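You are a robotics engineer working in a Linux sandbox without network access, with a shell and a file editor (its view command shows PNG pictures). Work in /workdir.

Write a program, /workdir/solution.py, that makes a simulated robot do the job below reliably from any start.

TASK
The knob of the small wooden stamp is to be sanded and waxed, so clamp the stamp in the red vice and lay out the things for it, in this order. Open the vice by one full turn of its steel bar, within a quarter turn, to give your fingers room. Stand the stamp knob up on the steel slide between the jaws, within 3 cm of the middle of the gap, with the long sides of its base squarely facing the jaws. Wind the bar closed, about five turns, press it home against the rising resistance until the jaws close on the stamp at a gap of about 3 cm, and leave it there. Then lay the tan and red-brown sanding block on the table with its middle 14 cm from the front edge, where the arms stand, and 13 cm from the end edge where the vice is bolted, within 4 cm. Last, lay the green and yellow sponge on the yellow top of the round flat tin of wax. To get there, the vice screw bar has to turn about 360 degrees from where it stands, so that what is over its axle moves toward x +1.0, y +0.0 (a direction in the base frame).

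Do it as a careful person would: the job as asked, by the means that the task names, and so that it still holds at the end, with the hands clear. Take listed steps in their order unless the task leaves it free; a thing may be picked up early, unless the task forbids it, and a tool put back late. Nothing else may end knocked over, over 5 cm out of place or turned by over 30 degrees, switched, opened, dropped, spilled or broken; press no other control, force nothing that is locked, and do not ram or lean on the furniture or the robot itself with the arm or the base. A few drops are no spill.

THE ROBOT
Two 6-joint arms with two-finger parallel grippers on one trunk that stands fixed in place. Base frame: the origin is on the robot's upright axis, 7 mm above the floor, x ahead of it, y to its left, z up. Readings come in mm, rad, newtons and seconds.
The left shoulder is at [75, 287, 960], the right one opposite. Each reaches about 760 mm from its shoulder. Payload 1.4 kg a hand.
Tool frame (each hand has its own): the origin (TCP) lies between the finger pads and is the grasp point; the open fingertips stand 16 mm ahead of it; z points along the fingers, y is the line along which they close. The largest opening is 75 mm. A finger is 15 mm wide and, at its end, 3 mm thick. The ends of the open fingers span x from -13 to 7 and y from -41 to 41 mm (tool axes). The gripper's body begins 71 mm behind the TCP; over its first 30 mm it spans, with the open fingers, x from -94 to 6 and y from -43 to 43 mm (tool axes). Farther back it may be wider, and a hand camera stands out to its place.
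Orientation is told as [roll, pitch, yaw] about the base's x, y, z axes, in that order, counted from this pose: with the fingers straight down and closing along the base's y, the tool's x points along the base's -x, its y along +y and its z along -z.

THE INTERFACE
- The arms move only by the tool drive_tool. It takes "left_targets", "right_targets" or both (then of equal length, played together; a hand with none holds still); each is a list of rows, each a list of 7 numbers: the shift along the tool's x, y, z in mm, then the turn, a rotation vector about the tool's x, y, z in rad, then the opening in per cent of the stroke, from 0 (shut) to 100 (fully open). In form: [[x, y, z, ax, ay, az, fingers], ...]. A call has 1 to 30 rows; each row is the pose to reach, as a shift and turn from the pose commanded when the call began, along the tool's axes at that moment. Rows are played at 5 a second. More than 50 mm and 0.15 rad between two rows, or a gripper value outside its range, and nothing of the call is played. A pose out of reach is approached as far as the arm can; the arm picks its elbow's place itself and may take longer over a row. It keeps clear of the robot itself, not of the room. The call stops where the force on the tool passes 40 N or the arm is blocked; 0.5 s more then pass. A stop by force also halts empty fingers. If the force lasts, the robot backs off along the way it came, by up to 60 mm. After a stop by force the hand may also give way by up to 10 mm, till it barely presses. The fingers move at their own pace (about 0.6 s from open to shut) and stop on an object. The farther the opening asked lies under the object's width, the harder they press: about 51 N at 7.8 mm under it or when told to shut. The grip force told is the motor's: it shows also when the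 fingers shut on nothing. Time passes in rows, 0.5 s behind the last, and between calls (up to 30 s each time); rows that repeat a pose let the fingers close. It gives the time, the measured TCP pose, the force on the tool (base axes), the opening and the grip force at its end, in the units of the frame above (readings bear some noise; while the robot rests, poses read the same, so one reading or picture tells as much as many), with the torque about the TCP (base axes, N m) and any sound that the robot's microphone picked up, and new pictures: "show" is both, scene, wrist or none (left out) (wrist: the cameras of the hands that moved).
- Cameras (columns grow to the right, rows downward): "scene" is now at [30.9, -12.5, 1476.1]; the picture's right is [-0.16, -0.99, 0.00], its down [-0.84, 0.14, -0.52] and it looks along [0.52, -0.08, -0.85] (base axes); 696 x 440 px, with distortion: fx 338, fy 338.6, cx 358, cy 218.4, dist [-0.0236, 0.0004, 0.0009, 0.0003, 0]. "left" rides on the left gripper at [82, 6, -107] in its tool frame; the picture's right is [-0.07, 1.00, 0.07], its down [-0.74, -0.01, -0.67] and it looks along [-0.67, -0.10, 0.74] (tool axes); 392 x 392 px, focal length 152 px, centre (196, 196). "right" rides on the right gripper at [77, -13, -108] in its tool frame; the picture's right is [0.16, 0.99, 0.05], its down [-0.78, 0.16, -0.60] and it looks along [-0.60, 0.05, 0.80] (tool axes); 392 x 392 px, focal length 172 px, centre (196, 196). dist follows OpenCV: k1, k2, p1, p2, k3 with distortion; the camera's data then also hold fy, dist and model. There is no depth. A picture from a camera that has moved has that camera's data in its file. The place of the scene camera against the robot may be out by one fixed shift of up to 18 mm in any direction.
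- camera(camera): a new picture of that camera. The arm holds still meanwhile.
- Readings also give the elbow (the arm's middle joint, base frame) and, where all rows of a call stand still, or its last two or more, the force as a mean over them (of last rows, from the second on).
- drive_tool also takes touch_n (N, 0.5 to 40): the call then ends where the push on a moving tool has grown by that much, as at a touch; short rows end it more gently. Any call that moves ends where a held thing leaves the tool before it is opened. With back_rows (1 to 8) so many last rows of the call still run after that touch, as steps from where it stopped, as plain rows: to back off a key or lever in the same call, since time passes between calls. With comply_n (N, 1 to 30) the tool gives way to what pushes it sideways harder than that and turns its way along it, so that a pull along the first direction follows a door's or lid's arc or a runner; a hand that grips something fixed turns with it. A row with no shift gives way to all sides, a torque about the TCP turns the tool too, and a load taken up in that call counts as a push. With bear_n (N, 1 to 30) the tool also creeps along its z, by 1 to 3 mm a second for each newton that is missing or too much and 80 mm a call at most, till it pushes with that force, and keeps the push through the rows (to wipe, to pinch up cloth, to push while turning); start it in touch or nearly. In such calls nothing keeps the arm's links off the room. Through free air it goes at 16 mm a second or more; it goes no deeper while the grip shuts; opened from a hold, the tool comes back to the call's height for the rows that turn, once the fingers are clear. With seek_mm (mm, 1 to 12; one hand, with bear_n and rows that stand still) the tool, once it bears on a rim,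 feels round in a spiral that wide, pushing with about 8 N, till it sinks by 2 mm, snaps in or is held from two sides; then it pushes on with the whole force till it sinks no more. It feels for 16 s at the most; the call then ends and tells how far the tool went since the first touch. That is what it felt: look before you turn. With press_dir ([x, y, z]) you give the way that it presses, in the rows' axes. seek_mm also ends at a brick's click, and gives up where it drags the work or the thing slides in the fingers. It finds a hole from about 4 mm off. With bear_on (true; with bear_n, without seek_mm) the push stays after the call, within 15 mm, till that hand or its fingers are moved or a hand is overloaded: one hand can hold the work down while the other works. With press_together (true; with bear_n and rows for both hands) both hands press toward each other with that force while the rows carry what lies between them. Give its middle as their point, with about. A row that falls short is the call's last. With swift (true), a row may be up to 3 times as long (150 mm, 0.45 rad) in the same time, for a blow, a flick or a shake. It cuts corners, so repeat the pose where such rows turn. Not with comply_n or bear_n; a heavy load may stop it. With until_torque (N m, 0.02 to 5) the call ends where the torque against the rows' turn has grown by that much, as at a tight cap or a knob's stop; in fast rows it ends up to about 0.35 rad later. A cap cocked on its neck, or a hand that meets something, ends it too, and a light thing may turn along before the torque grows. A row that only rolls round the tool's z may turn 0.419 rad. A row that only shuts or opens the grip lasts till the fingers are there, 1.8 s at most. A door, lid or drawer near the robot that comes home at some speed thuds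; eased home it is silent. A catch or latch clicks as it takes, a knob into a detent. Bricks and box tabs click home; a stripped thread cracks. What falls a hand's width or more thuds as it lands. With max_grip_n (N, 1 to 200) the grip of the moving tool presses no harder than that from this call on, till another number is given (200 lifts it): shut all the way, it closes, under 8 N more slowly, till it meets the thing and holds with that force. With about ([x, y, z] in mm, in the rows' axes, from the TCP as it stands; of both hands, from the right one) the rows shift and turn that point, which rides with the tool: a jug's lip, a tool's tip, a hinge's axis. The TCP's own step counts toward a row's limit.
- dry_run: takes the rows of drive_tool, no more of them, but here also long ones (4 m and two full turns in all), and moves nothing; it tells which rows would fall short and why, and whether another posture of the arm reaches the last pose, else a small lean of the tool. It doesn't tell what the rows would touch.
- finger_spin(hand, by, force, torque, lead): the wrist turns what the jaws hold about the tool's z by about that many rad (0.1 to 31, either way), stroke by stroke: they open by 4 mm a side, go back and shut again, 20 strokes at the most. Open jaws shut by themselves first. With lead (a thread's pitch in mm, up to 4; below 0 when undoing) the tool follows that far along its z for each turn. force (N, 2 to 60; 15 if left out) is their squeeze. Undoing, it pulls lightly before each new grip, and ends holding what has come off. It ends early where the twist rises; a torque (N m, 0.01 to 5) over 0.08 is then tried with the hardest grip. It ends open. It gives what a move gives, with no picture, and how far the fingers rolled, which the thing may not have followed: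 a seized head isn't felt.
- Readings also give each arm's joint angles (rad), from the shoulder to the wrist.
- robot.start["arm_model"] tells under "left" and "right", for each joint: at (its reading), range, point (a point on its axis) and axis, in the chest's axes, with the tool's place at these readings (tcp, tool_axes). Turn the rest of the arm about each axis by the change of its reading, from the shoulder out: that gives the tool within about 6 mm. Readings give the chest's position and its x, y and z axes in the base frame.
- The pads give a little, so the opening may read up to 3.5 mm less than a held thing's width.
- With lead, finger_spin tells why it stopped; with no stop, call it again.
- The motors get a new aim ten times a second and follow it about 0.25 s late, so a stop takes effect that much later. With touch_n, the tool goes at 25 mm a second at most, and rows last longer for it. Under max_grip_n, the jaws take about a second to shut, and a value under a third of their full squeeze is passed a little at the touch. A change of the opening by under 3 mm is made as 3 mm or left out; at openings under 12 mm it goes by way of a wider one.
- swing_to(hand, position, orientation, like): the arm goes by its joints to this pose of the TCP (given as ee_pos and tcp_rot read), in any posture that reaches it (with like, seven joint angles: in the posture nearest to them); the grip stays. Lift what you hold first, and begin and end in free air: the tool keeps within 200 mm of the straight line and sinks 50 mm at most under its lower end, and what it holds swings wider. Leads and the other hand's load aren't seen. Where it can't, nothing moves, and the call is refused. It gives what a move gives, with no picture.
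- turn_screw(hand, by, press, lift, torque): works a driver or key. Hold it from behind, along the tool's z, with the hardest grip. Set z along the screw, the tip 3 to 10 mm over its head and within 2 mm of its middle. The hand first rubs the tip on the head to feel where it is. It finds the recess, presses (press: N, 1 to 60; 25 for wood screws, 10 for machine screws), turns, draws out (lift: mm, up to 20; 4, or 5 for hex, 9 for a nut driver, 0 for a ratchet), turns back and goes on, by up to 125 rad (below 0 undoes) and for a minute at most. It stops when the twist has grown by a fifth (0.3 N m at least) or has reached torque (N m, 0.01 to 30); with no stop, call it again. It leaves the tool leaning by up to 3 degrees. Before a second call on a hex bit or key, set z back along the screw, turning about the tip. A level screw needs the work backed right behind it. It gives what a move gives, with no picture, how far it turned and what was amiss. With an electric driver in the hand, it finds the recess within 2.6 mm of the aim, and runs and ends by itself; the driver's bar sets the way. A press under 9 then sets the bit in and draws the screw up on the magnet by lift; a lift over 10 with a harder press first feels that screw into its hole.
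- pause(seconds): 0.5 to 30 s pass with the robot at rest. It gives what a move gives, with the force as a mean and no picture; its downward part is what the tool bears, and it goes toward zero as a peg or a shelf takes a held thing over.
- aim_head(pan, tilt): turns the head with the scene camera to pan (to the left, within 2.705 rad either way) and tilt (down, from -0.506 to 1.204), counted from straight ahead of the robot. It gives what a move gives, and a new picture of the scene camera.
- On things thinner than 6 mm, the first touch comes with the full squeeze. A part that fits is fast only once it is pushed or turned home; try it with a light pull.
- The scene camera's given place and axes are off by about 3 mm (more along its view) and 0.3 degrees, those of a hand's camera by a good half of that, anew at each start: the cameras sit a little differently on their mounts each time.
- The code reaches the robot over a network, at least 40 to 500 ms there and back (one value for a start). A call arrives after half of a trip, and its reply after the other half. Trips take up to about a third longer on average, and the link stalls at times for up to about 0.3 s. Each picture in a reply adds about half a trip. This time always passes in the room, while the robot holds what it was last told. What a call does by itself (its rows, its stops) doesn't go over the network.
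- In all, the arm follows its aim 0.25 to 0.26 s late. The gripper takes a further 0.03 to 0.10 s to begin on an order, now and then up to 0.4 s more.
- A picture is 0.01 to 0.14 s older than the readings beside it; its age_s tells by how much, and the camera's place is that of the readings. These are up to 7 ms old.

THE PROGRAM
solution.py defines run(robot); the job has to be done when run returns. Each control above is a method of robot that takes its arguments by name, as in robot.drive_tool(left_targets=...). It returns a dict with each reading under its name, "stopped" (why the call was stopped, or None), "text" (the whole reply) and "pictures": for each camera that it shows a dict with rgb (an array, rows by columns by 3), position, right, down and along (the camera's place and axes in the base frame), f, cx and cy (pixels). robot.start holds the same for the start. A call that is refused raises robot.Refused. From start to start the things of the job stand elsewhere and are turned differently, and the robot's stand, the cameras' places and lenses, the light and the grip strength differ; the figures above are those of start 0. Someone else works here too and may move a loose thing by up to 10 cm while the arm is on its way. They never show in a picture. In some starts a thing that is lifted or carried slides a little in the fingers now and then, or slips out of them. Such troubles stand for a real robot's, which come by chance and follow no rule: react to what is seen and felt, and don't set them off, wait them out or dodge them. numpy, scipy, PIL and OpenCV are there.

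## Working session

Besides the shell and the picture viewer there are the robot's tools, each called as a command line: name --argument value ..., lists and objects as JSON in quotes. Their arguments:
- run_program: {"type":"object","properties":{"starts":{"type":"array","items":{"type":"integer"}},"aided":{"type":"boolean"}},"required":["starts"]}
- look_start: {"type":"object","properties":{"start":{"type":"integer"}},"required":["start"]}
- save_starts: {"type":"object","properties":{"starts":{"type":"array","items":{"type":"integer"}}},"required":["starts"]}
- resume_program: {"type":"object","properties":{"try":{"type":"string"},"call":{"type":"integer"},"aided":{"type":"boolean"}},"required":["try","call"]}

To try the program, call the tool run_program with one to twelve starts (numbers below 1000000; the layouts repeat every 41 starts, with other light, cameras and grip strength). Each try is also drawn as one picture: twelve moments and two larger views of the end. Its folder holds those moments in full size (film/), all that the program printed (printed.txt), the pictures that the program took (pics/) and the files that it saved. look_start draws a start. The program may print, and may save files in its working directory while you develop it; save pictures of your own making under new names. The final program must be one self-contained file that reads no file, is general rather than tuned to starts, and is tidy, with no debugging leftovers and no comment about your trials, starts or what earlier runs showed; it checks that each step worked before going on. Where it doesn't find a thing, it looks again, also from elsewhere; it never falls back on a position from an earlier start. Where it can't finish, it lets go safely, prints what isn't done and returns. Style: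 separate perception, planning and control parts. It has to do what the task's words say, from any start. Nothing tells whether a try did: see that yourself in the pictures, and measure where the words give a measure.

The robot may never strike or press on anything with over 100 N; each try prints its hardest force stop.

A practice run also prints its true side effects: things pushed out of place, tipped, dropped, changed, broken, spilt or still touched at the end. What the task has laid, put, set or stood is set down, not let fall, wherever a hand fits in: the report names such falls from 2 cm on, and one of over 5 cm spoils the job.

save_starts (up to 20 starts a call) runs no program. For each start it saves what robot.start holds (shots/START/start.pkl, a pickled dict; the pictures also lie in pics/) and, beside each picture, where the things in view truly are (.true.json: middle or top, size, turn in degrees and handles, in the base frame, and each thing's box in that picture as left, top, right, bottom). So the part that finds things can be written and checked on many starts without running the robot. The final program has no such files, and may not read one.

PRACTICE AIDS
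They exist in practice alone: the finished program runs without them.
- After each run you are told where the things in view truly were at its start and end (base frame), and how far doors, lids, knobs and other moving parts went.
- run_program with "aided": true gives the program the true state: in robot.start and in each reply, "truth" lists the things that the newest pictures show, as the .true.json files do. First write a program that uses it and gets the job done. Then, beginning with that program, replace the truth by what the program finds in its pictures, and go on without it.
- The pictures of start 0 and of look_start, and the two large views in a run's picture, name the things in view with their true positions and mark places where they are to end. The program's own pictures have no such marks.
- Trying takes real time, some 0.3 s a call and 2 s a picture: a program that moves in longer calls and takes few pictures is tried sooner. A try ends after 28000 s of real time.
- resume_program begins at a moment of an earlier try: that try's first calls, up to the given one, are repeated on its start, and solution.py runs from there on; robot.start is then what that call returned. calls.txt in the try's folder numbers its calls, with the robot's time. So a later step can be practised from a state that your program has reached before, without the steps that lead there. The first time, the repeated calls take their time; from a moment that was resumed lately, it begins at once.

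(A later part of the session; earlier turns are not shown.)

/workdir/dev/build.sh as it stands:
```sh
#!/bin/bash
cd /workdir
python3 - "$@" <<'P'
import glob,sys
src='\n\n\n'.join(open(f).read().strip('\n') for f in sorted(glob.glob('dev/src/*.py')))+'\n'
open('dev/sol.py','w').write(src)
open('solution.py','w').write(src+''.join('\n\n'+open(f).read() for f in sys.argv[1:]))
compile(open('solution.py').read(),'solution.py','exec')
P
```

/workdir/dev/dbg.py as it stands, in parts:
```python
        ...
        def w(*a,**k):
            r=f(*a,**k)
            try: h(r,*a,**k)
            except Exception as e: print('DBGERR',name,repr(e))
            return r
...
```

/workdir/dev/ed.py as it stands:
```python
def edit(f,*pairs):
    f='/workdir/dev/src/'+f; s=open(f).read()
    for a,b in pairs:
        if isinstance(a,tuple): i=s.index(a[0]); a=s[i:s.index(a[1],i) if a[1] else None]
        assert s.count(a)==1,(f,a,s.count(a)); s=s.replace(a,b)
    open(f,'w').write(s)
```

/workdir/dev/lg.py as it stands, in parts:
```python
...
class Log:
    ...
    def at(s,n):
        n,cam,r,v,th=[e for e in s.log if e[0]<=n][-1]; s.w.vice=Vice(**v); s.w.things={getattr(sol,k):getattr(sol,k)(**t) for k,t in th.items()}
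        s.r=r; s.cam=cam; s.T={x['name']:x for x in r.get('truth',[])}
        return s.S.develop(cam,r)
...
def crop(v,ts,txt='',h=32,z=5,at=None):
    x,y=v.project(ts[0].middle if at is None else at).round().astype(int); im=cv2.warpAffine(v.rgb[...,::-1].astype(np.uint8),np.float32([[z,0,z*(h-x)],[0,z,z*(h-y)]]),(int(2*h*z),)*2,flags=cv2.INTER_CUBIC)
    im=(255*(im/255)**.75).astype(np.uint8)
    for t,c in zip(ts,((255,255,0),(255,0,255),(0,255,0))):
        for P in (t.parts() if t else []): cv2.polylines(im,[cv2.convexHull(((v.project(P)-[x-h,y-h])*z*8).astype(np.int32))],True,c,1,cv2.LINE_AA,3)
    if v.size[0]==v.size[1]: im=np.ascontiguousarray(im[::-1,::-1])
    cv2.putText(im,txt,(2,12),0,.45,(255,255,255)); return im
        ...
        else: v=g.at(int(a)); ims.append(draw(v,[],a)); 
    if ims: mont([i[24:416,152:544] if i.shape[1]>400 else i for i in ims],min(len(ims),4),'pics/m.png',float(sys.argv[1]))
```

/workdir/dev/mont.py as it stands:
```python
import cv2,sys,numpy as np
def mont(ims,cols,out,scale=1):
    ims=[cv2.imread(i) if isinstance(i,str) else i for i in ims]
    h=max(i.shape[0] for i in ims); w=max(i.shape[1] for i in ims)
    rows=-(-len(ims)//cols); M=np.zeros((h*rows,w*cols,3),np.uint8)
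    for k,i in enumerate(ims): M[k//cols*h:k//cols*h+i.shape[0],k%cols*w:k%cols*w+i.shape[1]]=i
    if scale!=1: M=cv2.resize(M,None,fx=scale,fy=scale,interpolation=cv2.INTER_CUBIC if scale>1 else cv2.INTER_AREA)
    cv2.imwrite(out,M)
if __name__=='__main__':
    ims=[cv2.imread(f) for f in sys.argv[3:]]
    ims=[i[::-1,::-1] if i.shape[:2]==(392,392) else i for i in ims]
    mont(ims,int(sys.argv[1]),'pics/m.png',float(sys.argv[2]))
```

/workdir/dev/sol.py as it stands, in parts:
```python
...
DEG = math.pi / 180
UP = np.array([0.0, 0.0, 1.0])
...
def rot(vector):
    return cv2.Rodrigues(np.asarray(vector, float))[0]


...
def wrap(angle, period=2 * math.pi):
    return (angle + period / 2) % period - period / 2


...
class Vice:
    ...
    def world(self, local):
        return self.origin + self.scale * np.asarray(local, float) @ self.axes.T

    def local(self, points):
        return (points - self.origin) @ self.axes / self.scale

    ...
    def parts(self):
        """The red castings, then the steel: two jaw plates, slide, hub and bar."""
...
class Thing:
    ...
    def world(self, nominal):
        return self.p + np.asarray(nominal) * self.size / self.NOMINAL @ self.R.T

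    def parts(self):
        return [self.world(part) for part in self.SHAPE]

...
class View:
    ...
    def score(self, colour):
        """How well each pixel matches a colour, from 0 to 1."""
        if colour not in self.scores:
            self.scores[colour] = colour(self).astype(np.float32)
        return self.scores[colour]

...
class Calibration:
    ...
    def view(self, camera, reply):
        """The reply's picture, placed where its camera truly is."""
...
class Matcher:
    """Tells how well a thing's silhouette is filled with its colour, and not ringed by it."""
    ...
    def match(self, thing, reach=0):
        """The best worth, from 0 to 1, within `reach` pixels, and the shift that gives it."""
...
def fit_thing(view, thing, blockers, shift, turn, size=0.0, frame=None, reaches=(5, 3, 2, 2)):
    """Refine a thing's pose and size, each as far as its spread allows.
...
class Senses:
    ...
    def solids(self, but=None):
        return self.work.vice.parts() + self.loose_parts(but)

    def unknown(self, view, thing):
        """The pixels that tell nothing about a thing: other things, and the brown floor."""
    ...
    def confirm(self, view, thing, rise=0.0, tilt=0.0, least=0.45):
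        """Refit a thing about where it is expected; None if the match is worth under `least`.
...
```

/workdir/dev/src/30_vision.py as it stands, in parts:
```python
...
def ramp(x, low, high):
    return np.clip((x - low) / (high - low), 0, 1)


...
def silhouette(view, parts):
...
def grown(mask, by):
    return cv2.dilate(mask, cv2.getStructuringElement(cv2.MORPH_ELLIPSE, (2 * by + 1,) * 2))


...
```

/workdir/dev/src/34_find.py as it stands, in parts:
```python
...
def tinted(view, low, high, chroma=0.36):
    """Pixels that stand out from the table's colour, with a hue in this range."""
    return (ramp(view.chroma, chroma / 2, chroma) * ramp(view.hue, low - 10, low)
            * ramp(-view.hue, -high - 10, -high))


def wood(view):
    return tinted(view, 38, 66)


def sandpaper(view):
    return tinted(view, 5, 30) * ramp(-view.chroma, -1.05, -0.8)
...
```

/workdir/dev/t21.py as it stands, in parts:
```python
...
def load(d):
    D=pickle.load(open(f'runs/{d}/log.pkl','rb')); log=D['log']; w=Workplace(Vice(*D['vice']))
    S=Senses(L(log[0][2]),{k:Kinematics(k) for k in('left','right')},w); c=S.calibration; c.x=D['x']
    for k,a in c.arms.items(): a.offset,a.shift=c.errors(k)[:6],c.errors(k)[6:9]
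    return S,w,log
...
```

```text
#459 loc sanding block [ 27 256   0] y-71 t0
#476 DRAG left True 120 mm 0 [-87 251   0] y-71 t0
#479 loc sanding block [-69 256   0] y-74 t0
#482  drift l [-11.   3.  -2.]
#501 TAKE sanding block left cost 2.8 True width 61.2 of 64
#504  drift l [3. 3. 0.]
#504  held q0.26 m39 [-229  115   38] y-76 t1 (array([-2.1,  1.1, -2.1]), array([1.2, 1. , 1.6]))
#517 SET sanding block True [-233  113   10] y-73 t1 off [ 4.3 -2.5 10.3]
#520 loc sanding block [-235  113    0] y-72 t0
#521 loc sponge [-122  360    0] y-71 t0
#522 loc tin [-263  326    0] y24 t0
#540 TAKE sponge left cost 2.0 True width 59.1 of 69
#542  held q0.17 m22 [-265  329   56] y-69 t3 (array([ 3.3, -0.7, -1.3]), array([-0.5, -3. , -1. ]))
#554 SET sponge True [-263  326   22] y-70 t0 off [-0.2 -0.4 -2.4]
#557 find tin None
#557 loc sponge [-261  327   24] y-72 t0
The job is done.
#557 cpu 89

start 213: the program ran to its end; ended at 766 s after 566 calls; force stops 0; side effects: none; picture: runs/028_start213/film.png
truly, at the start (base frame, mm): vice screw bar middle [649.0, -197.0, 870.0], turned to 3400.0 degrees (shut 0.0, open 200.0); grade stamp middle [469.0, 106.0, 861.0], turned 170.0 degrees; vice jaw middle [652.0, -118.0, 895.0], slid to 59.7 (shut 0.0, open 84.0); sanding block middle [620.0, 144.0, 837.0], turned 94.0 degrees; right front corner of the table top [414.0, 182.0, 821.0], turned -92.0 degrees; scouring sponge middle [528.0, 326.0, 838.0]; tin of table wax middle [358.0, 236.0, 832.0], turned -65.0 degrees; moisture meter middle [644.0, 379.0, 835.0], turned -49.0 degrees
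truly, at the end (base frame, mm): vice screw bar middle [651.0, -166.0, 870.0], turned to 1620.1 degrees (shut 0.0, open 200.0); grade stamp middle [652.0, -74.0, 927.0], turned 169.0 degrees; vice jaw middle [653.0, -87.0, 895.0], slid to 28.5 (shut 0.0, open 84.0); sanding block middle [412.0, 64.0, 837.0], turned 95.0 degrees; right front corner of the table top [414.0, 182.0, 821.0], turned -92.0 degrees; scouring sponge middle [361.0, 231.0, 860.0]; tin of table wax middle [358.0, 236.0, 832.0], turned -65.0 degrees
truly, parts that move: vice screw bar turns from 0 (shut) to 200 (open) degrees: 3400 at the start, 1620.1 to 3758.1 on the way, 1620.1 at the end; vice jaw slides from 0 (shut) to 84 (open) mm: 59.7 at the start, 28.5 to 66 on the way, 28.5 at the end; sander switch turns from -22 (shut) to 22 (open) degrees: -22 at the start, -22 to -22 on the way, -22 at the end; moisture meter power key slides from 0 (shut) to 2 (open) mm: -0 at the start, -0 to -0 on the way, -0 at the end; sanding disc turns from 0 (shut) to 360 (open) degrees: 0 at the start, 0 to 0 on the way, 0 at the end
#34 ready n11 scale 1.055 gap 56.5 bar -18 [-372.   -8.] None

#97 wound 360 gap 62.5 Fmed 1.9 [ 2.4 -0.2  0.4  2.1  2.7  2.4]
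#100 loc stamp [-182  153    0] y-7 t0
#118 TAKE stamp right cost 3.8 True width 30.1 of 32
#121  held q0.86 m121 [ -5 -32 143] y-0 t8 (array([-2.7,  1. ,  0. ]), array([0. , 0.3, 1.3]))
#137 SET stamp True [ -2 -46  75] y0 t9 off [3.3 0.7 9.9]
#140  conf stamp q0.56 m71 w0.67 [ -1 -49  62] y-5 t2
[51+0 c1.5 F8]
#462 wound 2147 gap 26.7 Fmed 1.5 [1.1 2.7 4.5 5.8 6.8 7.8]
#465  conf stamp q0.32 m36 w0.33 [ -4 -12  61] y-4 t3
#468 loc sanding block [-39 194   0] y-84 t0
#484 DRAG left True 80 mm 0 [-113  213    0] y-84 t0
#487 loc sanding block [-108  216    0] y-84 t0
#490  drift l [-6. -2.  2.]
#498  drift l [-1.  1.  2.]
#506 TAKE sanding block left cost 2.3 True width 61.2 of 63
#509  drift l [2. 6. 1.]
#509  held q0.84 m111 [-238  121   35] y-84 t0 (array([-0.8, -0.8, -3.3]), array([ 0. ,  0.1, -0.2]))
#524 SET sanding block True [-236  113    0] y-84 t0 off [ 3.1 -2.  -0.1]
#527 loc sanding block [-235  111    0] y-83 t0
#528 loc sponge [-132  363    0] y83 t0
#529 loc tin [-292  271    0] y2 t0
#532  drift l [0. 0. 0.]
#545 TAKE sponge left cost 2.2 True width 61.4 of 69
#547  held q0.56 m66 [-294  273   55] y35 t2 (array([2.9, 0.3, 0.7]), array([-0.1, -1.8,  3.5]))
#563 SET sponge True [-288  269   20] y38 t1 off [ 4.2 -1.7 -4.1]
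#566 find tin None
#566 loc sponge [-289  267   24] y42 t0
The job is done.
#566 cpu 95

start 214: the program ran to its end; ended at 900 s after 553 calls; force stops 0; side effects: none; picture: runs/028_start214/film.png
truly, at the start (base frame, mm): vice screw bar middle [653.0, -238.0, 850.0], turned to 3400.0 degrees (shut 0.0, open 200.0); grade stamp middle [557.0, -9.0, 842.0], turned 76.0 degrees; vice jaw middle [661.0, -161.0, 875.0], slid to 58.6 (shut 0.0, open 83.0); sanding block middle [717.0, 127.0, 818.0], turned -146.0 degrees; right front corner of the table top [450.0, 150.0, 802.0], turned -96.0 degrees; scouring sponge middle [545.0, 300.0, 819.0]; tin of table wax middle [378.0, 285.0, 813.0], turned 62.0 degrees; moisture meter middle [693.0, 338.0, 816.0], turned -126.0 degrees; moisture meter power key middle [713.0, 364.0, 828.0], slid to -0.0 (shut 0.0, open 2.0)
truly, at the end (base frame, mm): vice screw bar middle [656.0, -207.0, 850.0], turned to 1633.7 degrees (shut 0.0, open 200.0); grade stamp middle [662.0, -116.0, 907.0], turned 173.0 degrees; vice jaw middle [665.0, -130.0, 875.0], slid to 28.1 (shut 0.0, open 83.0); sanding block middle [443.0, 43.0, 818.0], turned -175.0 degrees; right front corner of the table top [450.0, 150.0, 802.0], turned -96.0 degrees; scouring sponge middle [384.0, 281.0, 841.0]; tin of table wax middle [378.0, 285.0, 813.0], turned 62.0 degrees
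truly, parts that move: vice screw bar turns from 0 (shut) to 200 (open) degrees: 3400 at the start, 1633.7 to 3752.7 on the way, 1633.7 at the end; vice jaw slides from 0 (shut) to 83 (open) mm: 58.6 at the start, 28.1 to 64.6 on the way, 28.1 at the end; moisture meter power key slides from 0 (shut) to 2 (open) mm: -0 at the start, -0 to -0 on the way, -0 at the end; sander switch turns from -22 (shut) to 22 (open) degrees: -22 at the start, -22 to -22 on the way, -22 at the end; sanding disc turns from 0 (shut) to 360 (open) degrees: 0 at the start, 0 to 0 on the way, 0 at the end
#35 ready n11 scale 1.028 gap 56.4 bar -20 [-370.   -8.] None
#39  drift r [ 2. -3.  5.]

#98 wound 358 gap 62.4 Fmed 2.0 [ 2.2 -0.   0.7  2.5  1.9  1.9]
#101 loc stamp [-117   80    0] y83 t0
#105  drift r [ 1.  1. -1.]
#119 TAKE stamp right cost 6.9 True width 29.3 of 31
#121  held q0.50 m65 [-28 -44 155] y1 t16 (array([-0.5, -0.4, -1.2]), array([-0.2,  5.4, -0.7]))
#140 SET stamp True [ -5 -44  63] y1 t11 off [ 0.5  2.8 -4.1]
#143  conf stamp q0.80 m104 w0.51 [ -6 -46  62] y-1 t2
[71+0 c1.9 F8]
#449 wound 2129 gap 26.9 Fmed 1.5 [0.3 0.8 2.7 5.4 7.1 8.1]
#452  conf stamp q0.56 m62 w0.30 [-5 -9 63] y-1 t5
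#455 loc sanding block [ 23 227   0] y40 t0
#471 DRAG left True 160 mm 0 [-130  251    0] y40 t0
#474 loc sanding block [-123  256    0] y41 t0
#492 TAKE sanding block left cost 2.5 True width 65.7 of 65
#495  held q0.19 m26 [-237  115   38] y11 t1 (array([-0.1, -3. , -4.7]), array([-0.3,  0.5,  0.5]))
#508 SET sanding block True [-231  118    4] y11 t0 off [ 2.8 -1.3  4.2]
#511 loc sanding block [-232  118    0] y12 t0
#512 loc sponge [-161  376    0] y-64 t0
#513 loc tin [-320  343    0] y37 t0
#533 TAKE sponge left cost 2.2 True width 57.8 of 67
#535  held q0.45 m53 [-322  346   55] y-47 t1 (array([ 4.9, -0. , -0.4]), array([-1.2, -1.1, -2.4]))
#550 SET sponge True [-319  343   20] y-49 t0 off [ 1.6 -0.2 -3.7]
#553 find tin None
#553 loc sponge [-316  338   24] y-51 t0
The job is done.
#553 cpu 94

start 215: the program ran to its end; ended at 752 s after 549 calls; force stops 0; side effects: none; picture: runs/028_start215/film.png
truly, at the start (base frame, mm): vice screw bar middle [629.0, -258.0, 786.0], turned to 3400.0 degrees (shut 0.0, open 200.0); grade stamp middle [515.0, 67.0, 778.0], turned -163.0 degrees; vice jaw middle [632.0, -186.0, 809.0], slid to 54.2 (shut 0.0, open 77.0); sanding block middle [671.0, 87.0, 756.0], turned 78.0 degrees; right front corner of the table top [418.0, 87.0, 742.0], turned -92.0 degrees; scouring sponge middle [500.0, 196.0, 757.0]; tin of table wax middle [383.0, 134.0, 752.0], turned -77.0 degrees
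truly, at the end (base frame, mm): vice screw bar middle [630.0, -230.0, 786.0], turned to 1626.7 degrees (shut 0.0, open 200.0); grade stamp middle [631.0, -144.0, 839.0], turned 180.0 degrees; vice jaw middle [633.0, -158.0, 809.0], slid to 25.9 (shut 0.0, open 77.0); sanding block middle [425.0, 2.0, 756.0], turned 68.0 degrees; right front corner of the table top [418.0, 87.0, 742.0], turned -92.0 degrees; scouring sponge middle [388.0, 125.0, 778.0]; tin of table wax middle [383.0, 134.0, 752.0], turned -77.0 degrees
truly, parts that move: vice screw bar turns from 0 (shut) to 200 (open) degrees: 3400 at the start, 1626.7 to 3753.4 on the way, 1626.7 at the end; vice jaw slides from 0 (shut) to 77 (open) mm: 54.2 at the start, 25.9 to 59.8 on the way, 25.9 at the end; sander switch turns from -22 (shut) to 22 (open) degrees: -22 at the start, -22 to -22 on the way, -22 at the end; moisture meter power key slides from 0 (shut) to 1 (open) mm: -0 at the start, -0 to -0 on the way, -0 at the end; sanding disc turns from 0 (shut) to 360 (open) degrees: 0 at the start, 0 to 0 on the way, 0 at the end
#35 ready n11 scale 0.951 gap 56.7 bar -20 [-372.   -8.] None
#39  drift r [ 0. -3.  5.]

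#99 wound 359 gap 62.7 Fmed 2.1 [ 2.2 -0.8  1.   2.1  2.2  2.3]
#102 loc stamp [-133  207    0] y18 t0
#118 TAKE stamp right cost 2.6 True width 27.4 of 29
#121  drift r [ 3. -4. -3.]
#121  held q0.76 m91 [-19 -44 148] y-1 t10 (array([2.1, 0.8, 2.4]), array([-0.7,  2.5,  2. ]))
#138 SET stamp True [  2 -46  59] y0 t8 off [ 2.2  0.7 -4.8]
#141  drift r [-1. -1.  1.]
#141  conf stamp q0.92 m116 w0.48 [ -4 -44  61] y0 t2
#340  settle 5.5/4.0 [ 2.3 -4.   3. ]
[79+0 c1.6 F7]
#456 wound 2134 gap 27.1 Fmed 1.8 [1.8 3.4 5.1 6.  6.8 7.3]
#459  drift r [-1. -1. -1.]
#459  conf stamp q0.82 m82 w0.66 [-2 -8 63] y1 t6
#462 loc sanding block [ 30 235   0] y80 t0
#478 DRAG left True 180 mm 0 [-154  191    0] y80 t0
#481 loc sanding block [-152  185    0] y69 t0
#495 TAKE sanding block right cost 2.3 True width 60.5 of 58
#498  held q0.84 m101 [-222  129   38] y69 t2 (array([-0.5, -1.8, -3.6]), array([0.3, 1.7, 0.6]))
#512 SET sanding block True [-220  133    2] y70 t1 off [4.5 3.6 1.8]
#515 loc sanding block [-225  137    0] y70 t0
#516 loc sponge [-155  341    0] y12 t0
#517 loc tin [-275  271    0] y28 t0
#530 TAKE sponge left cost 2.1 True width 55.1 of 62
#533  drift l [-2.  6.  4.]
#533  held q0.49 m46 [-279  278   56] y11 t11 (array([6.5, 1. , 2. ]), array([ -1.6, -10.8,   1.2]))
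#546 SET sponge True [-272  270   22] y12 t0 off [ 2.6 -0.9 -2.3]
#549 find tin None
#549 loc sponge [-270  262   24] y12 t0
The job is done.
#549 cpu 101

start 217: the program ran to its end; ended at 959 s after 620 calls; force stops 0; side effects: none; picture: runs/028_start217/film.png
truly, at the start (base frame, mm): vice screw bar middle [696.0, -176.0, 852.0], turned to 3400.0 degrees (shut 0.0, open 200.0); grade stamp middle [511.0, 131.0, 844.0], turned 170.0 degrees; vice jaw middle [696.0, -99.0, 877.0], slid to 58.9 (shut 0.0, open 83.0); sanding block middle [683.0, 154.0, 819.0], turned 91.0 degrees; right front corner of the table top [456.0, 193.0, 805.0], turned -91.0 degrees; scouring sponge middle [536.0, 228.0, 821.0]; tin of table wax middle [399.0, 336.0, 815.0], turned -126.0 degrees; moisture meter middle [703.0, 417.0, 818.0], turned -91.0 degrees
truly, at the end (base frame, mm): vice screw bar middle [696.0, -146.0, 852.0], turned to 1628.8 degrees (shut 0.0, open 200.0); grade stamp middle [704.0, -58.0, 910.0], turned 176.0 degrees; vice jaw middle [697.0, -68.0, 877.0], slid to 28.2 (shut 0.0, open 83.0); sanding block middle [453.0, 82.0, 819.0], turned 114.0 degrees; right front corner of the table top [456.0, 193.0, 805.0], turned -91.0 degrees; scouring sponge middle [404.0, 330.0, 843.0]; tin of table wax middle [399.0, 336.0, 816.0], turned -126.0 degrees
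truly, parts that move: vice screw bar turns from 0 (shut) to 200 (open) degrees: 3400 at the start, 1628.8 to 3761.9 on the way, 1628.8 at the end; vice jaw slides from 0 (shut) to 83 (open) mm: 58.9 at the start, 28.2 to 65.2 on the way, 28.2 at the end; sander switch turns from -22 (shut) to 22 (open) degrees: -22 at the start, -22 to -22 on the way, -22 at the end; moisture meter power key slides from 0 (shut) to 2 (open) mm: -0 at the start, -0 to -0 on the way, -0 at the end; sanding disc turns from 0 (shut) to 360 (open) degrees: 0 at the start, 0 to 0 on the way, 0 at the end
#34 ready n11 scale 1.036 gap 56.6 bar -20 [-372.   -6.] None
#38  drift r [ 5. -7. -6.]

#97 wound 358 gap 62.6 Fmed 2.0 [ 2.5 -0.2  1.8  2.8  2.7  2.6]
#100 loc stamp [-183  164    0] y-8 t0
#104  drift r [-2.  0.  2.]
#114 TAKE stamp right cost 5.4 True width 30.1 of 31
#119  held q0.67 m73 [-19 -35 153] y-2 t10 (array([-0.6, -0.2,  2.5]), array([ 1.6, -2.5,  3.8]))
#135 SET stamp True [ -3 -43  76] y1 t12 off [2.5 3.9 9.1]
#138  drift r [ 9. -6. -8.]
#138  conf stamp q0.92 m105 w0.63 [  6 -55  64] y0 t7
#142  drift r [ 0. -5. -1.]
#157  drift r [ 5. -6. -5.]
[65+0 c1.2 F8]
#516 wound 2139 gap 27.0 Fmed 1.3 [3.8 4.6 5.2 5.6 6.5 7.5]
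#519  drift r [11. -6. -8.]
#519  conf stamp q0.79 m64 w0.68 [  5 -19  63] y-6 t7
#522 loc sanding block [-17 189   0] y-88 t0
#539 DRAG left True 180 mm 0 [-182  136    0] y-88 t0
#542 loc sanding block [-178  138    0] y-81 t0
#560 TAKE sanding block left cost 2.3 True width 64.8 of 64
#563  held q0.88 m106 [-240  120   33] y-66 t0 (array([-0.7,  0.5, -0.2]), array([-0.1,  0. ,  0. ]))
#576 SET sanding block True [-235  119   -3] y-66 t0 off [ 1.9 -0.3 -3.2]
#579 loc sanding block [-240  117    0] y-66 t0
#580 loc sponge [-178  259    0] y75 t0
#581 loc tin [-293  359    0] y32 t0
#584  drift l [0. 0. 0.]
#601 TAKE sponge left cost 2.2 True width 59.5 of 67
#603  held q0.56 m60 [-294  358   53] y60 t2 (array([2.8, 1. , 2.5]), array([-0.7, -2.1,  0.3]))
#617 SET sponge True [-291  359   21] y60 t1 off [ 2.5 -0.3 -2.8]
#620 find tin None
#620 loc sponge [-291  353   24] y60 t0
The job is done.
#620 cpu 111

start 218: the program ran to its end; ended at 738 s after 562 calls; force stops 0; side effects: none; picture: runs/028_start218/film.png
truly, at the start (base frame, mm): vice screw bar middle [677.0, -184.0, 801.0], turned to 3400.0 degrees (shut 0.0, open 200.0); grade stamp middle [521.0, 92.0, 793.0], turned -153.0 degrees; vice jaw middle [672.0, -111.0, 824.0], slid to 55.2 (shut 0.0, open 78.0); sanding block middle [625.0, 181.0, 771.0], turned 114.0 degrees; right front corner of the table top [426.0, 143.0, 756.0], turned -86.0 degrees; scouring sponge middle [473.0, 172.0, 772.0]; tin of table wax middle [426.0, 299.0, 766.0], turned 122.0 degrees; moisture meter middle [599.0, 397.0, 769.0], turned -116.0 degrees
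truly, at the end (base frame, mm): vice screw bar middle [675.0, -155.0, 801.0], turned to 1616.7 degrees (shut 0.0, open 200.0); grade stamp middle [672.0, -70.0, 854.0], turned 175.0 degrees; vice jaw middle [670.0, -82.0, 824.0], slid to 26.2 (shut 0.0, open 78.0); sanding block middle [441.0, 49.0, 771.0], turned 113.0 degrees; right front corner of the table top [426.0, 143.0, 756.0], turned -86.0 degrees; scouring sponge middle [432.0, 295.0, 792.0]; tin of table wax middle [426.0, 299.0, 766.0], turned 122.0 degrees
truly, parts that move: vice screw bar turns from 0 (shut) to 200 (open) degrees: 3400 at the start, 1616.7 to 3751.4 on the way, 1616.7 at the end; vice jaw slides from 0 (shut) to 78 (open) mm: 55.2 at the start, 26.2 to 60.9 on the way, 26.2 at the end; sander switch turns from -22 (shut) to 22 (open) degrees: -22 at the start, -22 to -22 on the way, -22 at the end; moisture meter power key slides from 0 (shut) to 1 (open) mm: -0 at the start, -0 to -0 on the way, -0 at the end; sanding disc turns from 0 (shut) to 360 (open) degrees: 0 at the start, 0 to 0 on the way, 0 at the end
#36 ready n11 scale 0.976 gap 56.9 bar -24 [-372.   -8.] None
#40  drift r [-1. -4.  3.]

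#98 wound 359 gap 62.9 Fmed 2.1 [ 2.4 -0.5  1.4  2.1  2.2  1.5]
#101 loc stamp [-142  162    0] y23 t0
#118 TAKE stamp right cost 3.8 True width 27.6 of 29
#122  drift r [-12.   3.  -3.]
#122  held q0.79 m96 [-36 -35 149] y-0 t11 (array([-1.6, -0.3, -0.2]), array([ 0.8,  2.3, -0.5]))
#137 SET stamp True [ -1 -40  61] y1 t8 off [ 3.1  7.1 -4.3]
#140  drift r [-2. -4. -1.]
#140  conf stamp q0.77 m99 w0.71 [ -1 -49  61] y-6 t1
#144  drift r [ 3. -4.  5.]
[91+0 c1.3 F8]
#481 wound 2145 gap 27.1 Fmed 1.5 [0.1 1.  1.9 3.9 6.8 8. ]
#484  conf stamp q0.80 m72 w0.70 [  1 -13  63] y-11 t2
#487 loc sanding block [-29 247   0] y-70 t0
#505 TAKE sanding block left cost 2.8 True width 55.9 of 59
#507  held q0.47 m56 [-232  128   42] y-69 t1 (array([-1.2, -1.1, -4.6]), array([-0.6,  0.7, -0.7]))
#512  settle 3.0/1.5 [ 2.4 -1.6  1. ]
#521 SET sanding block True [-224  123    1] y-70 t1 off [ 4.2 -1.4  1.2]
#524 loc sanding block [-227  122    0] y-71 t0
#525 loc sponge [-186  248    0] y-10 t0
#526 loc tin [-227  381    0] y18 t0
#543 TAKE sponge left cost 2.0 True width 56.7 of 63
#546  held q0.49 m46 [-231  382   60] y-10 t6 (array([ 5.1, -0.5, -2.9]), array([ 0. , -6.3, -0.5]))
#559 SET sponge True [-225  382   22] y-10 t0 off [ 1.8  1.  -2.4]
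#562 find tin None
#562 loc sponge [-223  375   24] y-11 t0
The job is done.
#562 cpu 83
```

View /workdir/runs/028_start211/film.png

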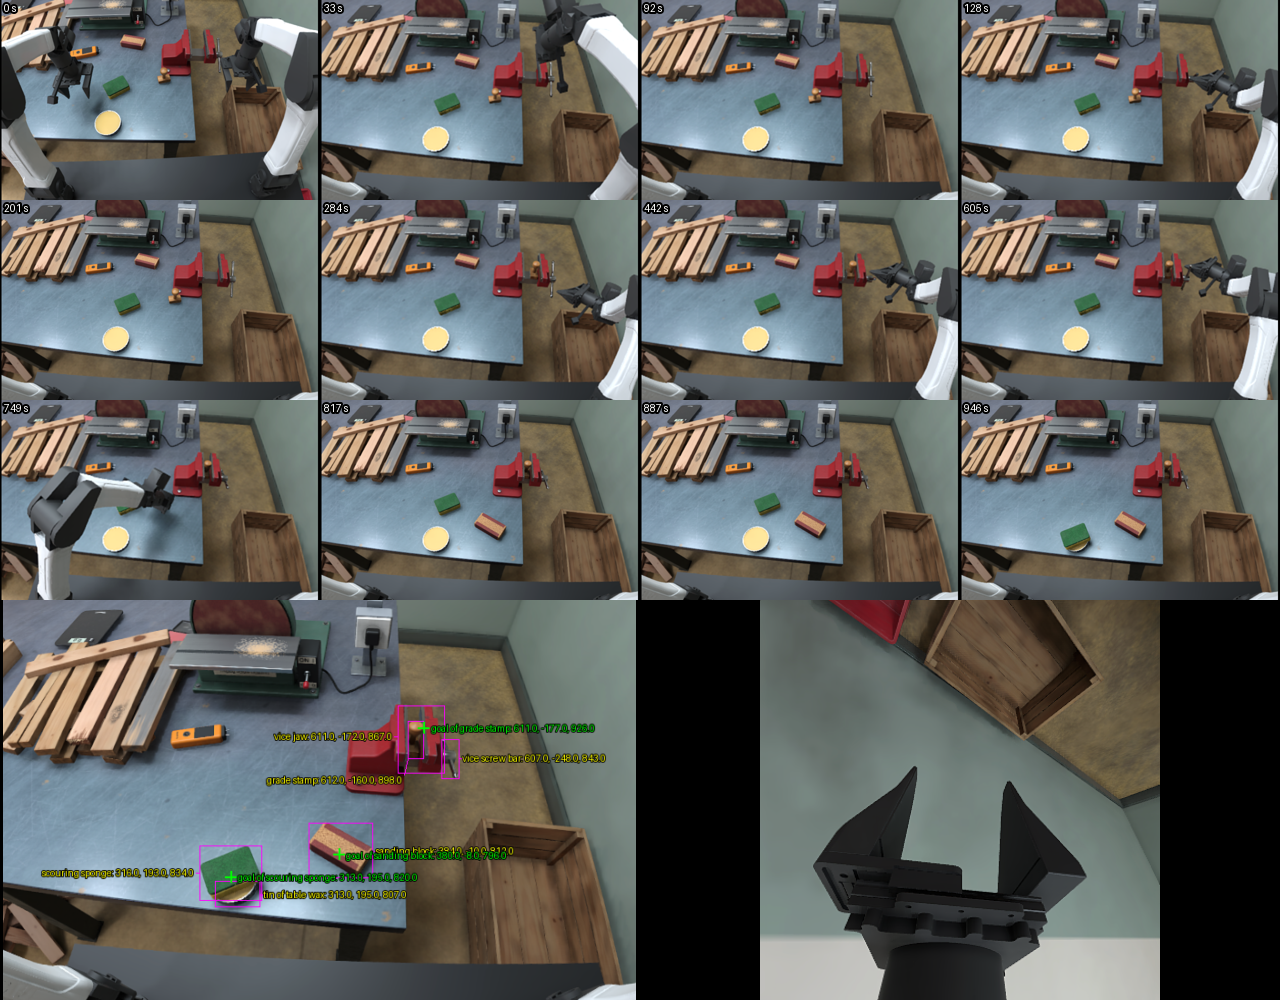

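```bash
cd /workdir; ls runs/028_start211/film; cat shots/0/pics/000_scene.true.json | python3 -c "
import json,sys
d=json.load(sys.stdin)
for x in (d if isinstance(d,list) else d.get('things',d)): print(x)" | cut -c1-330; cat dev/src/22_things.py | tail -25
```

```text
00_0s.png
01_33s.png
02_92s.png
03_128s.png
04_201s.png
05_284s.png
06_442s.png
07_605s.png
08_749s.png
09_817s.png
10_887s.png
11_946s.png
{'name': 'vice screw bar', 'centre': [629.0, -172.0, 773.0], 'handles': [[629.0, -173.0, 773.0]], 'moves': 'turns', 'axis': [-0.03, 1.0, 0.0], 'pivot': [629.0, -156.0, 773.0], 'now': 3400.0, 'shut_open': [0.0, 200.0], 'box': [373, 128, 387, 182]}
{'name': 'grade stamp', 'centre': [474.0, 54.0, 765.0], 'size': [49.0, 28.0, 72.0], 'yaw': -44.0, 'tilt': 0, 'foot_top_z': [729.0, 801.0], 'box': [297, 205, 312, 231]}
{'name': 'vice jaw', 'centre': [627.0, -101.0, 795.0], 'moves': 'slides', 'axis': [0.03, -1.0, 0.0], 'now': 53.5, 'shut_open': [0.0, 76.0], 'box': [332, 119, 376, 171]}
{'name': 'sanding block', 'centre': [598.0, 148.0, 743.0], 'size': [100.0, 58.0, 27.0], 'yaw': 102.0, 'tilt': 0, 'foot_top_z': [729.0, 757.0]}
{'name': 'right front corner of the table', 'top': [397.0, 154.0, 729.0], 'size': [425.0, 236.0], 'yaw': -88.0}
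{'name': 'scouring sponge', 'centre': [482.0, 204.0, 745.0], 'corners': [[529.0, 185.0, 745.0], [517.0, 240.0, 732.0], [434.0, 223.0, 732.0], [446.0, 168.0, 732.0]], 'top_z': 759.0, 'box': [241, 236, 256, 245]}
{'name': 'tin of table wax', 'centre': [319.0, 289.0, 739.0], 'size': [91.0, 91.0, 20.0], 'yaw': -86.0, 'tilt': 0, 'foot_top_z': [729.0, 749.0], 'box': [176, 274, 221, 318]}
    NAME, NOMINAL = "sponge", (95, 65, 32)
    SHAPE = (slab(95, 65, (0, 32), 9),)
    TOPPLED = Block.TOPPLED


class Tin(Thing):
    NAME, NOMINAL = "tin", (102, 102, 24)
    SHAPE = (lathe([(47.5, 23.5), (47.5, 24)], 32), lathe([(51, 0), (51, 23)], 24))


@dataclass
class Workplace:
    """All that is known of the vice, the table and what lies on it."""

    vice: Vice = None
    corner: np.ndarray = None                       # the table's, in the vice's frame
    things: dict = field(default_factory=dict)      # by their kinds
    clutter: list = field(default_factory=list)     # boxes, as spans in the vice's frame

    def spot(self, from_front, from_end):
        """The point of the table's top at these distances from its edges."""
        return self.vice.world([*self.corner, 0]) + self.vice.axes @ [from_front, from_end, 0]

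    def edge_distance(self, point):
        return (self.vice.local(point)[:2] - self.corner).min()
```

```bash
cd /workdir && cat > dev/t40.py <<'E'
from lg import *
ims=[]
for a in sys.argv[1:]:
  d,ns=a.split(':'); g=Log(d)
  for n in map(int,ns.split(',')):
    v=g.at(n); t=g.w.things[Stamp]; V=g.w.vice
    t=replace(t,p=V.world([*V.local(t.p)[:2],V.SLIDE_TOP]),R=rot(UP*t.yaw))
    s=g.S.confirm(v,t,rise=2,tilt=.08,least=0.1)
    ims.append(crop(v,[t,s],str(n),h=45,z=3))
    u=g.S.unknown(v,t); w=v.score(wood); v.rgb=np.dstack([w*255,w*255,u*160.]).astype(np.float32)
    ims.append(crop(v,[t,s],str(n),h=45,z=3))
mont(ims,4,'pics/m.png',1)
E
python3 dev/t40.py 028_start213:140,465 028_start214:143,452 028_start212:141,456
```

```text
(no output)
```

View /workdir/pics/m.png

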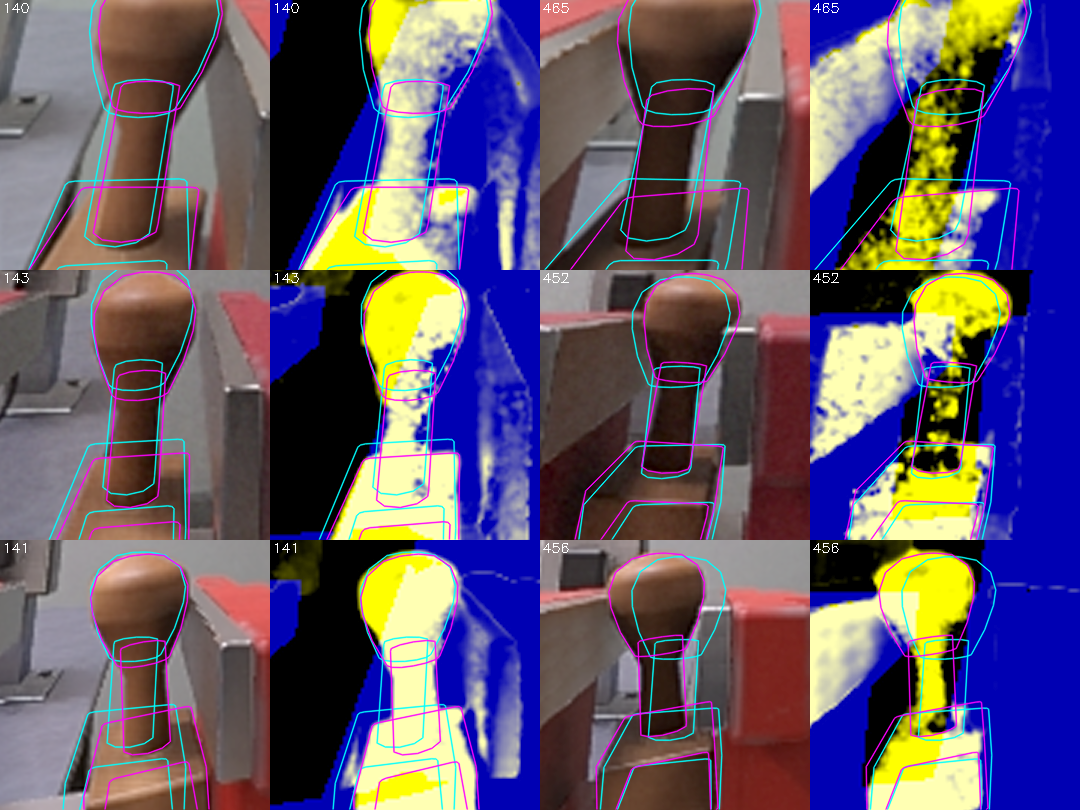

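```bash
cd /workdir && cat > dev/t41.py <<'E'
from lg import *
import re
for d in sorted(glob.glob('runs/'+sys.argv[1]+'_start*')):
    g=Log(d[5:]); txt=open(d+'/printed.txt').read(); out=[]
    ns=[int(n) for n in re.findall(r'#(\d+)  conf stamp',txt)][-2:]; nb=int(re.findall(r'#(\d+) loc sanding',txt)[0])
    for n in ns+[nb]:
        v=g.at(n); t=g.w.things[Stamp]; V=g.w.vice
        t=replace(t,p=V.world([*V.local(t.p)[:2],V.SLIDE_TOP]),R=rot(UP*t.yaw))
        s=g.S.confirm(v,t,rise=2,tilt=.08,least=0.0)
        if s is None: out.append('None'); continue
        f,fit=fit_thing(v,s,g.S.solids(t),(1,1,1),(0,0,.02),0.0,reaches=(2,))
        out.append('%s q%.2f m%d w%.2f y%.0f t%.0f'%(g.cam[0],fit.quality,fit.matched,Matcher(v,g.S.unknown(v,t)).match(s)[0],wrap(s.yaw-V.yaw,np.pi)/DEG,s.tilt/DEG))
    print(d[-3:],' | '.join(out))
E
python3 dev/t41.py 028; grep -n "def plan_gap_views" -A22 dev/src/50_space.py
```

```text
205 r q0.95 m104 w0.63 y1 t1 | r q0.90 m71 w0.68 y2 t3 | None
206 r q0.82 m113 w0.51 y1 t1 | r q0.32 m37 w0.39 y4 t6 | s q0.69 m22 w0.43 y1 t2
207 r q0.96 m97 w0.65 y-0 t2 | r q0.83 m78 w0.68 y1 t6 | s q0.70 m16 w0.52 y-1 t5
208 r q0.90 m118 w0.67 y1 t1 | r q0.72 m79 w0.64 y7 t5 | s q0.64 m16 w0.57 y6 t5
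210 r q0.88 m120 w0.49 y0 t2 | r q0.72 m88 w0.65 y-6 t3 | s q0.76 m19 w0.56 y-4 t2
211 r q0.89 m136 w0.65 y-1 t2 | r q0.84 m85 w0.58 y-4 t1 | s q0.71 m20 w0.52 y-4 t1
212 r q0.85 m104 w0.45 y-0 t6 | r q0.85 m90 w0.57 y1 t6 | None
213 r q0.58 m73 w0.68 y-5 t4 | r q0.43 m48 w0.38 y-4 t5 | None
214 r q0.82 m108 w0.59 y-1 t2 | r q0.64 m72 w0.44 y-0 t5 | s q0.74 m20 w0.54 y-3 t4
215 r q0.91 m116 w0.59 y0 t2 | r q0.88 m92 w0.68 y1 t6 | None
217 r q0.89 m101 w0.69 y0 t6 | r q0.66 m59 w0.60 y-4 t5 | s q0.60 m15 w0.45 y-4 t4
218 r q0.70 m102 w0.68 y-5 t2 | r q0.74 m73 w0.62 y-9 t2 | None
146:def plan_gap_views(arms, vice, space):
147-    """Up to three (arm, posture) for looking in between the jaws, the flattest view first."""
148-    target, balls = vice.world([0, -vice.gap / 2, 95]), hand_balls(0)
149-    ways = itertools.product(np.array([4, -6, 12]) * DEG, (180, 220, 280), (0, -0.35, 0.35), arms)
150-    ways = sorted(ways, key=lambda w: 4 * abs(w[0] - 4 * DEG) + w[1] / 100 + abs(w[2]))
151-    views = []
152-    for dip in np.array([16, 28, 40, 55]) * DEG:
153-        for bearing, distance, turn, arm in ways:
154-            q = viewing_posture(arm, target, vice.yaw + bearing, dip, distance, turn, 0)
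155-            if q is not None and space.arm_room(arm, q, balls) > 28:
156-                views.append((arm, q))
157-                break
158-    return views[:3]
159-
160-
161-def plan_table_views(arm, work, space):
162-    """Postures from which the hand's camera looks over parts of the table."""
163-    found = []
164-    for target in (work.spot(300, 330), work.spot(150, 130)):
165-        heading = heading_of(target - arm.mount)
166-        R = tool_axes(heading, 15 * DEG)
167-        for back in (120, 200, 280, 40):
168-            q = arm.reach(target + 290 * UP - back * level(heading) - R @ HAND_CAMERA, R)
```

```bash
cd /workdir && cat > dev/t42.py <<'E'
from lg import *
np.set_printoptions(precision=2)
for d,n in (('028_start213',465),('028_start214',452),('028_start206',508),('028_start212',456),('028_start205',468)):
    g=Log(d); v=g.at(n); t=g.w.things[Stamp]; V=g.w.vice
    t=replace(t,p=V.world([*V.local(t.p)[:2],V.SLIDE_TOP]),R=rot(UP*t.yaw))
    s=g.S.confirm(v,t,rise=2,tilt=.08,least=0.0)
    m=1-grown(1-silhouette(v,s.parts()[1:3]),2); o=(grown(m,25)-grown(silhouette(v,s.parts()),4)==1)
    pc=lambda a,m:np.percentile(a[m>0],[5,25,50,75,95])
    red=o&(v.chroma>.6); st=o&(v.chroma<.6)&(v.chroma>.18)
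    print(d,'stamp hue',pc(v.hue,m).round(),'chroma',pc(v.chroma,m),'light',pc(v.light,m)); print('   red hue',pc(v.hue,red).round(),pc(v.chroma,red),'steel',pc(v.hue,st).round(),pc(v.chroma,st))
E
python3 dev/t42.py; sed -n 1,60p dev/src/30_vision.py
```

```text
028_start213 stamp hue [14. 30. 34. 36. 40.] chroma [0.34 0.57 0.65 0.68 0.72] light [-2.14 -1.86 -1.61 -0.83  0.13]
   red hue [4. 5. 6. 6. 8.] [0.64 0.8  0.88 0.97 1.02] steel [ 9. 28. 35. 37. 40.] [0.18 0.2  0.22 0.32 0.52]
028_start214 stamp hue [15. 27. 34. 39. 44.] chroma [0.42 0.64 0.68 0.72 0.78] light [-2.37 -2.15 -1.9  -1.22 -0.09]
   red hue [-4. -2.  1.  5. 12.] [0.62 0.67 0.8  1.14 1.28] steel [ 8. 32. 41. 53. 58.] [0.18 0.2  0.32 0.4  0.52]
028_start206 stamp hue [32. 40. 45. 48. 53.] chroma [0.52 0.57 0.6  0.64 0.69] light [-2.12 -1.86 -1.71 -1.44 -1.17]
   red hue [11. 14. 16. 45. 52.] [0.6  0.62 0.65 0.71 0.8 ] steel [18. 37. 46. 50. 59.] [0.19 0.22 0.33 0.45 0.57]
028_start212 stamp hue [25. 36. 39. 41. 44.] chroma [0.43 0.61 0.65 0.68 0.72] light [-2.29 -2.06 -1.77 -1.25 -0.21]
   red hue [ 7.  9. 10. 11. 15.] [0.62 0.71 0.95 1.37 1.42] steel [12. 28. 39. 45. 48.] [0.18 0.19 0.29 0.38 0.55]
028_start205 stamp hue [35. 45. 49. 53. 55.] chroma [0.43 0.67 0.72 0.77 0.82] light [-2.21 -2.04 -1.74 -1.15 -0.09]
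   red hue [11. 13. 14. 15. 22.] [0.63 0.76 0.86 1.23 1.31] steel [16. 30. 44. 47. 52.] [0.19 0.27 0.37 0.4  0.55]
# ======================================================================================
# Perception: cameras and the fitting of shapes to coloured outlines
# ======================================================================================

class View:
    """A picture, its camera's pose and lens, and the robot's parts that may block it."""

    def __init__(self, picture):
        self.rgb = np.asarray(picture["rgb"]).astype(np.float32)
        self.p = np.array(picture["position"], float)
        u, _, vt = np.linalg.svd(np.array([picture[k] for k in ("right", "down", "along")]).T)
        self.R = u @ vt
        self.f = np.array([picture["f"], picture.get("fy", picture["f"])], float)
        self.centre = np.array([picture["cx"], picture["cy"]], float) - 0.5
        self.dist = np.array(picture.get("dist", np.zeros(5)), float)
        self.size = np.array(self.rgb.shape[1::-1])
        self.smooth = cv2.GaussianBlur(self.rgb, (0, 0), 0.7)
        self.blockers = []
        self.scores = {}
        self.hue = self.chroma = self.light = None

    def balance(self, neutral):
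        """Tell each pixel's hue (degrees), chroma and lightness against a neutral colour."""
        r, g, b = np.moveaxis(np.log((self.smooth + 0.05 * neutral) / (1.05 * neutral)), -1, 0)
        self.hue, self.chroma, self.light = np.arctan2(g - b, r - g) / DEG, np.hypot(g - b, r - g), g

    def distort(self, xy):
        if not self.dist.any():
            return xy
        k1, k2, p1, p2, k3 = self.dist
        x, y = xy[..., 0], xy[..., 1]
        r2 = np.minimum(x * x + y * y, 4.0)
        k = 1 + r2 * (k1 + r2 * (k2 + r2 * k3))
        return np.stack([x * k + 2 * p1 * x * y + p2 * (r2 + 2 * x * x),
                         y * k + p1 * (r2 + 2 * y * y) + 2 * p2 * x * y], -1)

    def project(self, points):
        c = (np.asarray(points, float) - self.p) @ self.R
        return self.distort(c[..., :2] / np.maximum(c[..., 2:], 5.0)) * self.f + self.centre

    def rays(self, pixels):
        target = (np.asarray(pixels, float) - self.centre) / self.f
        xy = target.copy()
        for _ in range(5):
            xy += target - self.distort(xy)
        d = np.concatenate([xy, np.ones_like(xy[..., :1])], -1) @ self.R.T
        return d / norm(d, axis=-1, keepdims=True)

    def at_height(self, pixels, z):
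        d = self.rays(pixels)
        return self.p + d * (z - self.p[2]) / np.minimum(d[..., 2:], -1e-3)

    def frames(self, points, border=5):
        px = self.project(points)
        ahead = (points - self.p) @ self.R[:, 2] > 10
        return ahead & (px > border).all(-1) & (px < self.size - 1 - border).all(-1)

    def score(self, colour):
        """How well each pixel matches a colour, from 0 to 1."""
        if colour not in self.scores:
```

```bash
cd /workdir && grep -n "def ramp" -A4 dev/src/*.py && cat > /tmp/e.py <<'E'
import sys; sys.path.insert(0,'/workdir/dev')
from ed import edit
edit('34_find.py',("""def wood(view):
    return tinted(view, 38, 66)
""",'''def wood(view):
    """Wood looks redder in deep shade, as between the vice's red jaws."""
    shade = ramp(-view.light, 0.8, 1.5)
    return tinted(view, 38 - 9 * shade, 66, 0.36 + 0.22 * shade)
'''))
edit('30_vision.py',("""        self.hue, self.chroma, self.light = np.arctan2(g - b, r - g) / DEG, np.hypot(g - b, r - g), g
""","""        self.hue, self.chroma = np.arctan2(g - b, r - g) / DEG, np.hypot(g - b, r - g)
        self.light = g
"""))
E
python3 /tmp/e.py; dev/build.sh dev/dbg.py; python3 dev/t41.py 028; cat dev/t16.py | head -40
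```

```text
dev/src/30_vision.py:70:def ramp(x, low, high):
dev/src/30_vision.py-71-    return np.clip((x - low) / (high - low), 0, 1)
dev/src/30_vision.py-72-
dev/src/30_vision.py-73-
dev/src/30_vision.py-74-def sample(image, pixels):
205 r q0.92 m101 w0.62 y1 t1 | r q0.89 m70 w0.71 y2 t3 | None
206 r q0.90 m123 w0.50 y0 t1 | r q0.43 m50 w0.40 y0 t4 | s q0.44 m14 w0.41 y2 t2
207 r q0.94 m104 w0.65 y0 t1 | r q0.81 m77 w0.70 y1 t7 | s q0.65 m17 w0.62 y0 t1
208 r q0.87 m115 w0.67 y1 t1 | r q0.80 m90 w0.65 y9 t6 | None
210 r q0.90 m123 w0.49 y0 t2 | r q0.76 m99 w0.65 y-1 t5 | s q0.75 m18 w0.60 y-5 t2
211 r q0.85 m129 w0.65 y-1 t2 | r q0.84 m84 w0.66 y-2 t0 | s q0.70 m21 w0.55 y-5 t1
212 r q0.91 m111 w0.44 y1 t6 | r q0.88 m93 w0.65 y2 t6 | s q0.57 m12 w0.34 y-2 t5
213 r q0.82 m106 w0.69 y-6 t1 | r q0.59 m67 w0.59 y-11 t1 | None
214 r q0.87 m113 w0.59 y-1 t2 | r q0.78 m89 w0.59 y-1 t5 | s q0.77 m20 w0.53 y-6 t2
215 r q0.86 m111 w0.59 y0 t1 | r q0.86 m94 w0.67 y1 t6 | None
217 r q0.91 m104 w0.70 y0 t6 | r q0.66 m54 w0.52 y-5 t5 | None
218 r q0.74 m108 w0.67 y-2 t2 | r q0.73 m72 w0.63 y-9 t2 | s q0.55 m12 w0.57 y-14 t0
from t13 import *
import pickle,sys
from mont import mont
np.set_printoptions(suppress=True,precision=0,linewidth=200)
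def crop(v,t,txt,h=32,z=3):
    x,y=v.project(t.middle).round().astype(int); im=cv2.warpAffine(v.rgb[...,::-1].astype(np.uint8),np.float32([[z,0,z*(h-x)],[0,z,z*(h-y)]]),(int(2*h*z),)*2,flags=cv2.INTER_CUBIC)
    im=(255*(im/255)**.75).astype(np.uint8)
    for P in t.parts(): cv2.polylines(im,[cv2.convexHull(((v.project(P)-[x-h,y-h])*z*8).astype(np.int32))],True,(255,255,0),1,cv2.LINE_AA,3)
    cv2.putText(im,txt,(2,12),0,.45,(255,255,255)); return im
if __name__=='__main__':
 ims=[]
 for s in list(range(44)):
    r=pickle.load(open(f'shots/{s}/start.pkl','rb')); vice,th=world(s)
    dz=truth(s)['vice screw bar']['centre'][2]-truth(s%41)['vice screw bar']['centre'][2]
    cal=Calibration({k:Kinematics(k) for k in('left','right')}); v=cal.view('scene',r); v.p[2]-=dz; vice.gap=56.7
    g=sight_vice(v,vice)
    if g: piv=vice.world([0,0,60]); v.p=piv-v.R@unit(g.place)*norm(piv-v.p)
    v.balance(table_colour(v,vice)[0]); c=find_table_corner(v,vice); o=[]
    zone=silhouette(v,[vice.world(box((-375,200),(-8,620),(0,30)))]); bl=vice.parts(); t0=time.time()
    floor=(1-silhouette(v,[vice.world(box((-375,400),(-5,900),(0,1)))]))*(v.light<-.3)
    for K in (Tin,Sponge,Block,Stamp):
        unk=silhouette(v,v.blockers+bl)|floor
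        f=search(v,K(np.zeros(3),np.eye(3),np.array(K.NOMINAL)*vice.scale),vice.table_z,zone,bl,unk)
        t=th.get(K); vis=0
        if t: m=silhouette(v,t.parts()); vis=1-silhouette(v,v.blockers)[m>0].mean() if m.any() else 0
        if f: bl=bl+f.parts()
        if f and t:
            e=norm((f.middle-t.middle)[:2]); a=wrap(f.yaw-t.yaw,np.pi)/DEG*(K!=Tin)
            if e>6 or abs(a)>6 or f.worth<.78: o.append('%s v%.1f w%.2f e%.0f a%.0f'%(K.NAME[:2],vis,f.worth,e,a)+(' %s'%(f.size-t.size) if K==Block else '')+(' TILT' if f.tilt>.1 else ''))
            if e>7 or abs(a)>6 or f.tilt>.1: ims.append(crop(v,f,'%d %s'%(s,K.NAME)))
        elif f or vis>.5: o.append('%s v%.1f %s'%(K.NAME[:2],vis,'FALSE %.2f'%f.worth if f else 'MISS')); ims.append(crop(v,f or t,'%d %s'%(s,o[-1])))
    if o: print(s,' | '.join(o))
 print(time.time()-t0); mont(ims,9,'pics/m.png')
```

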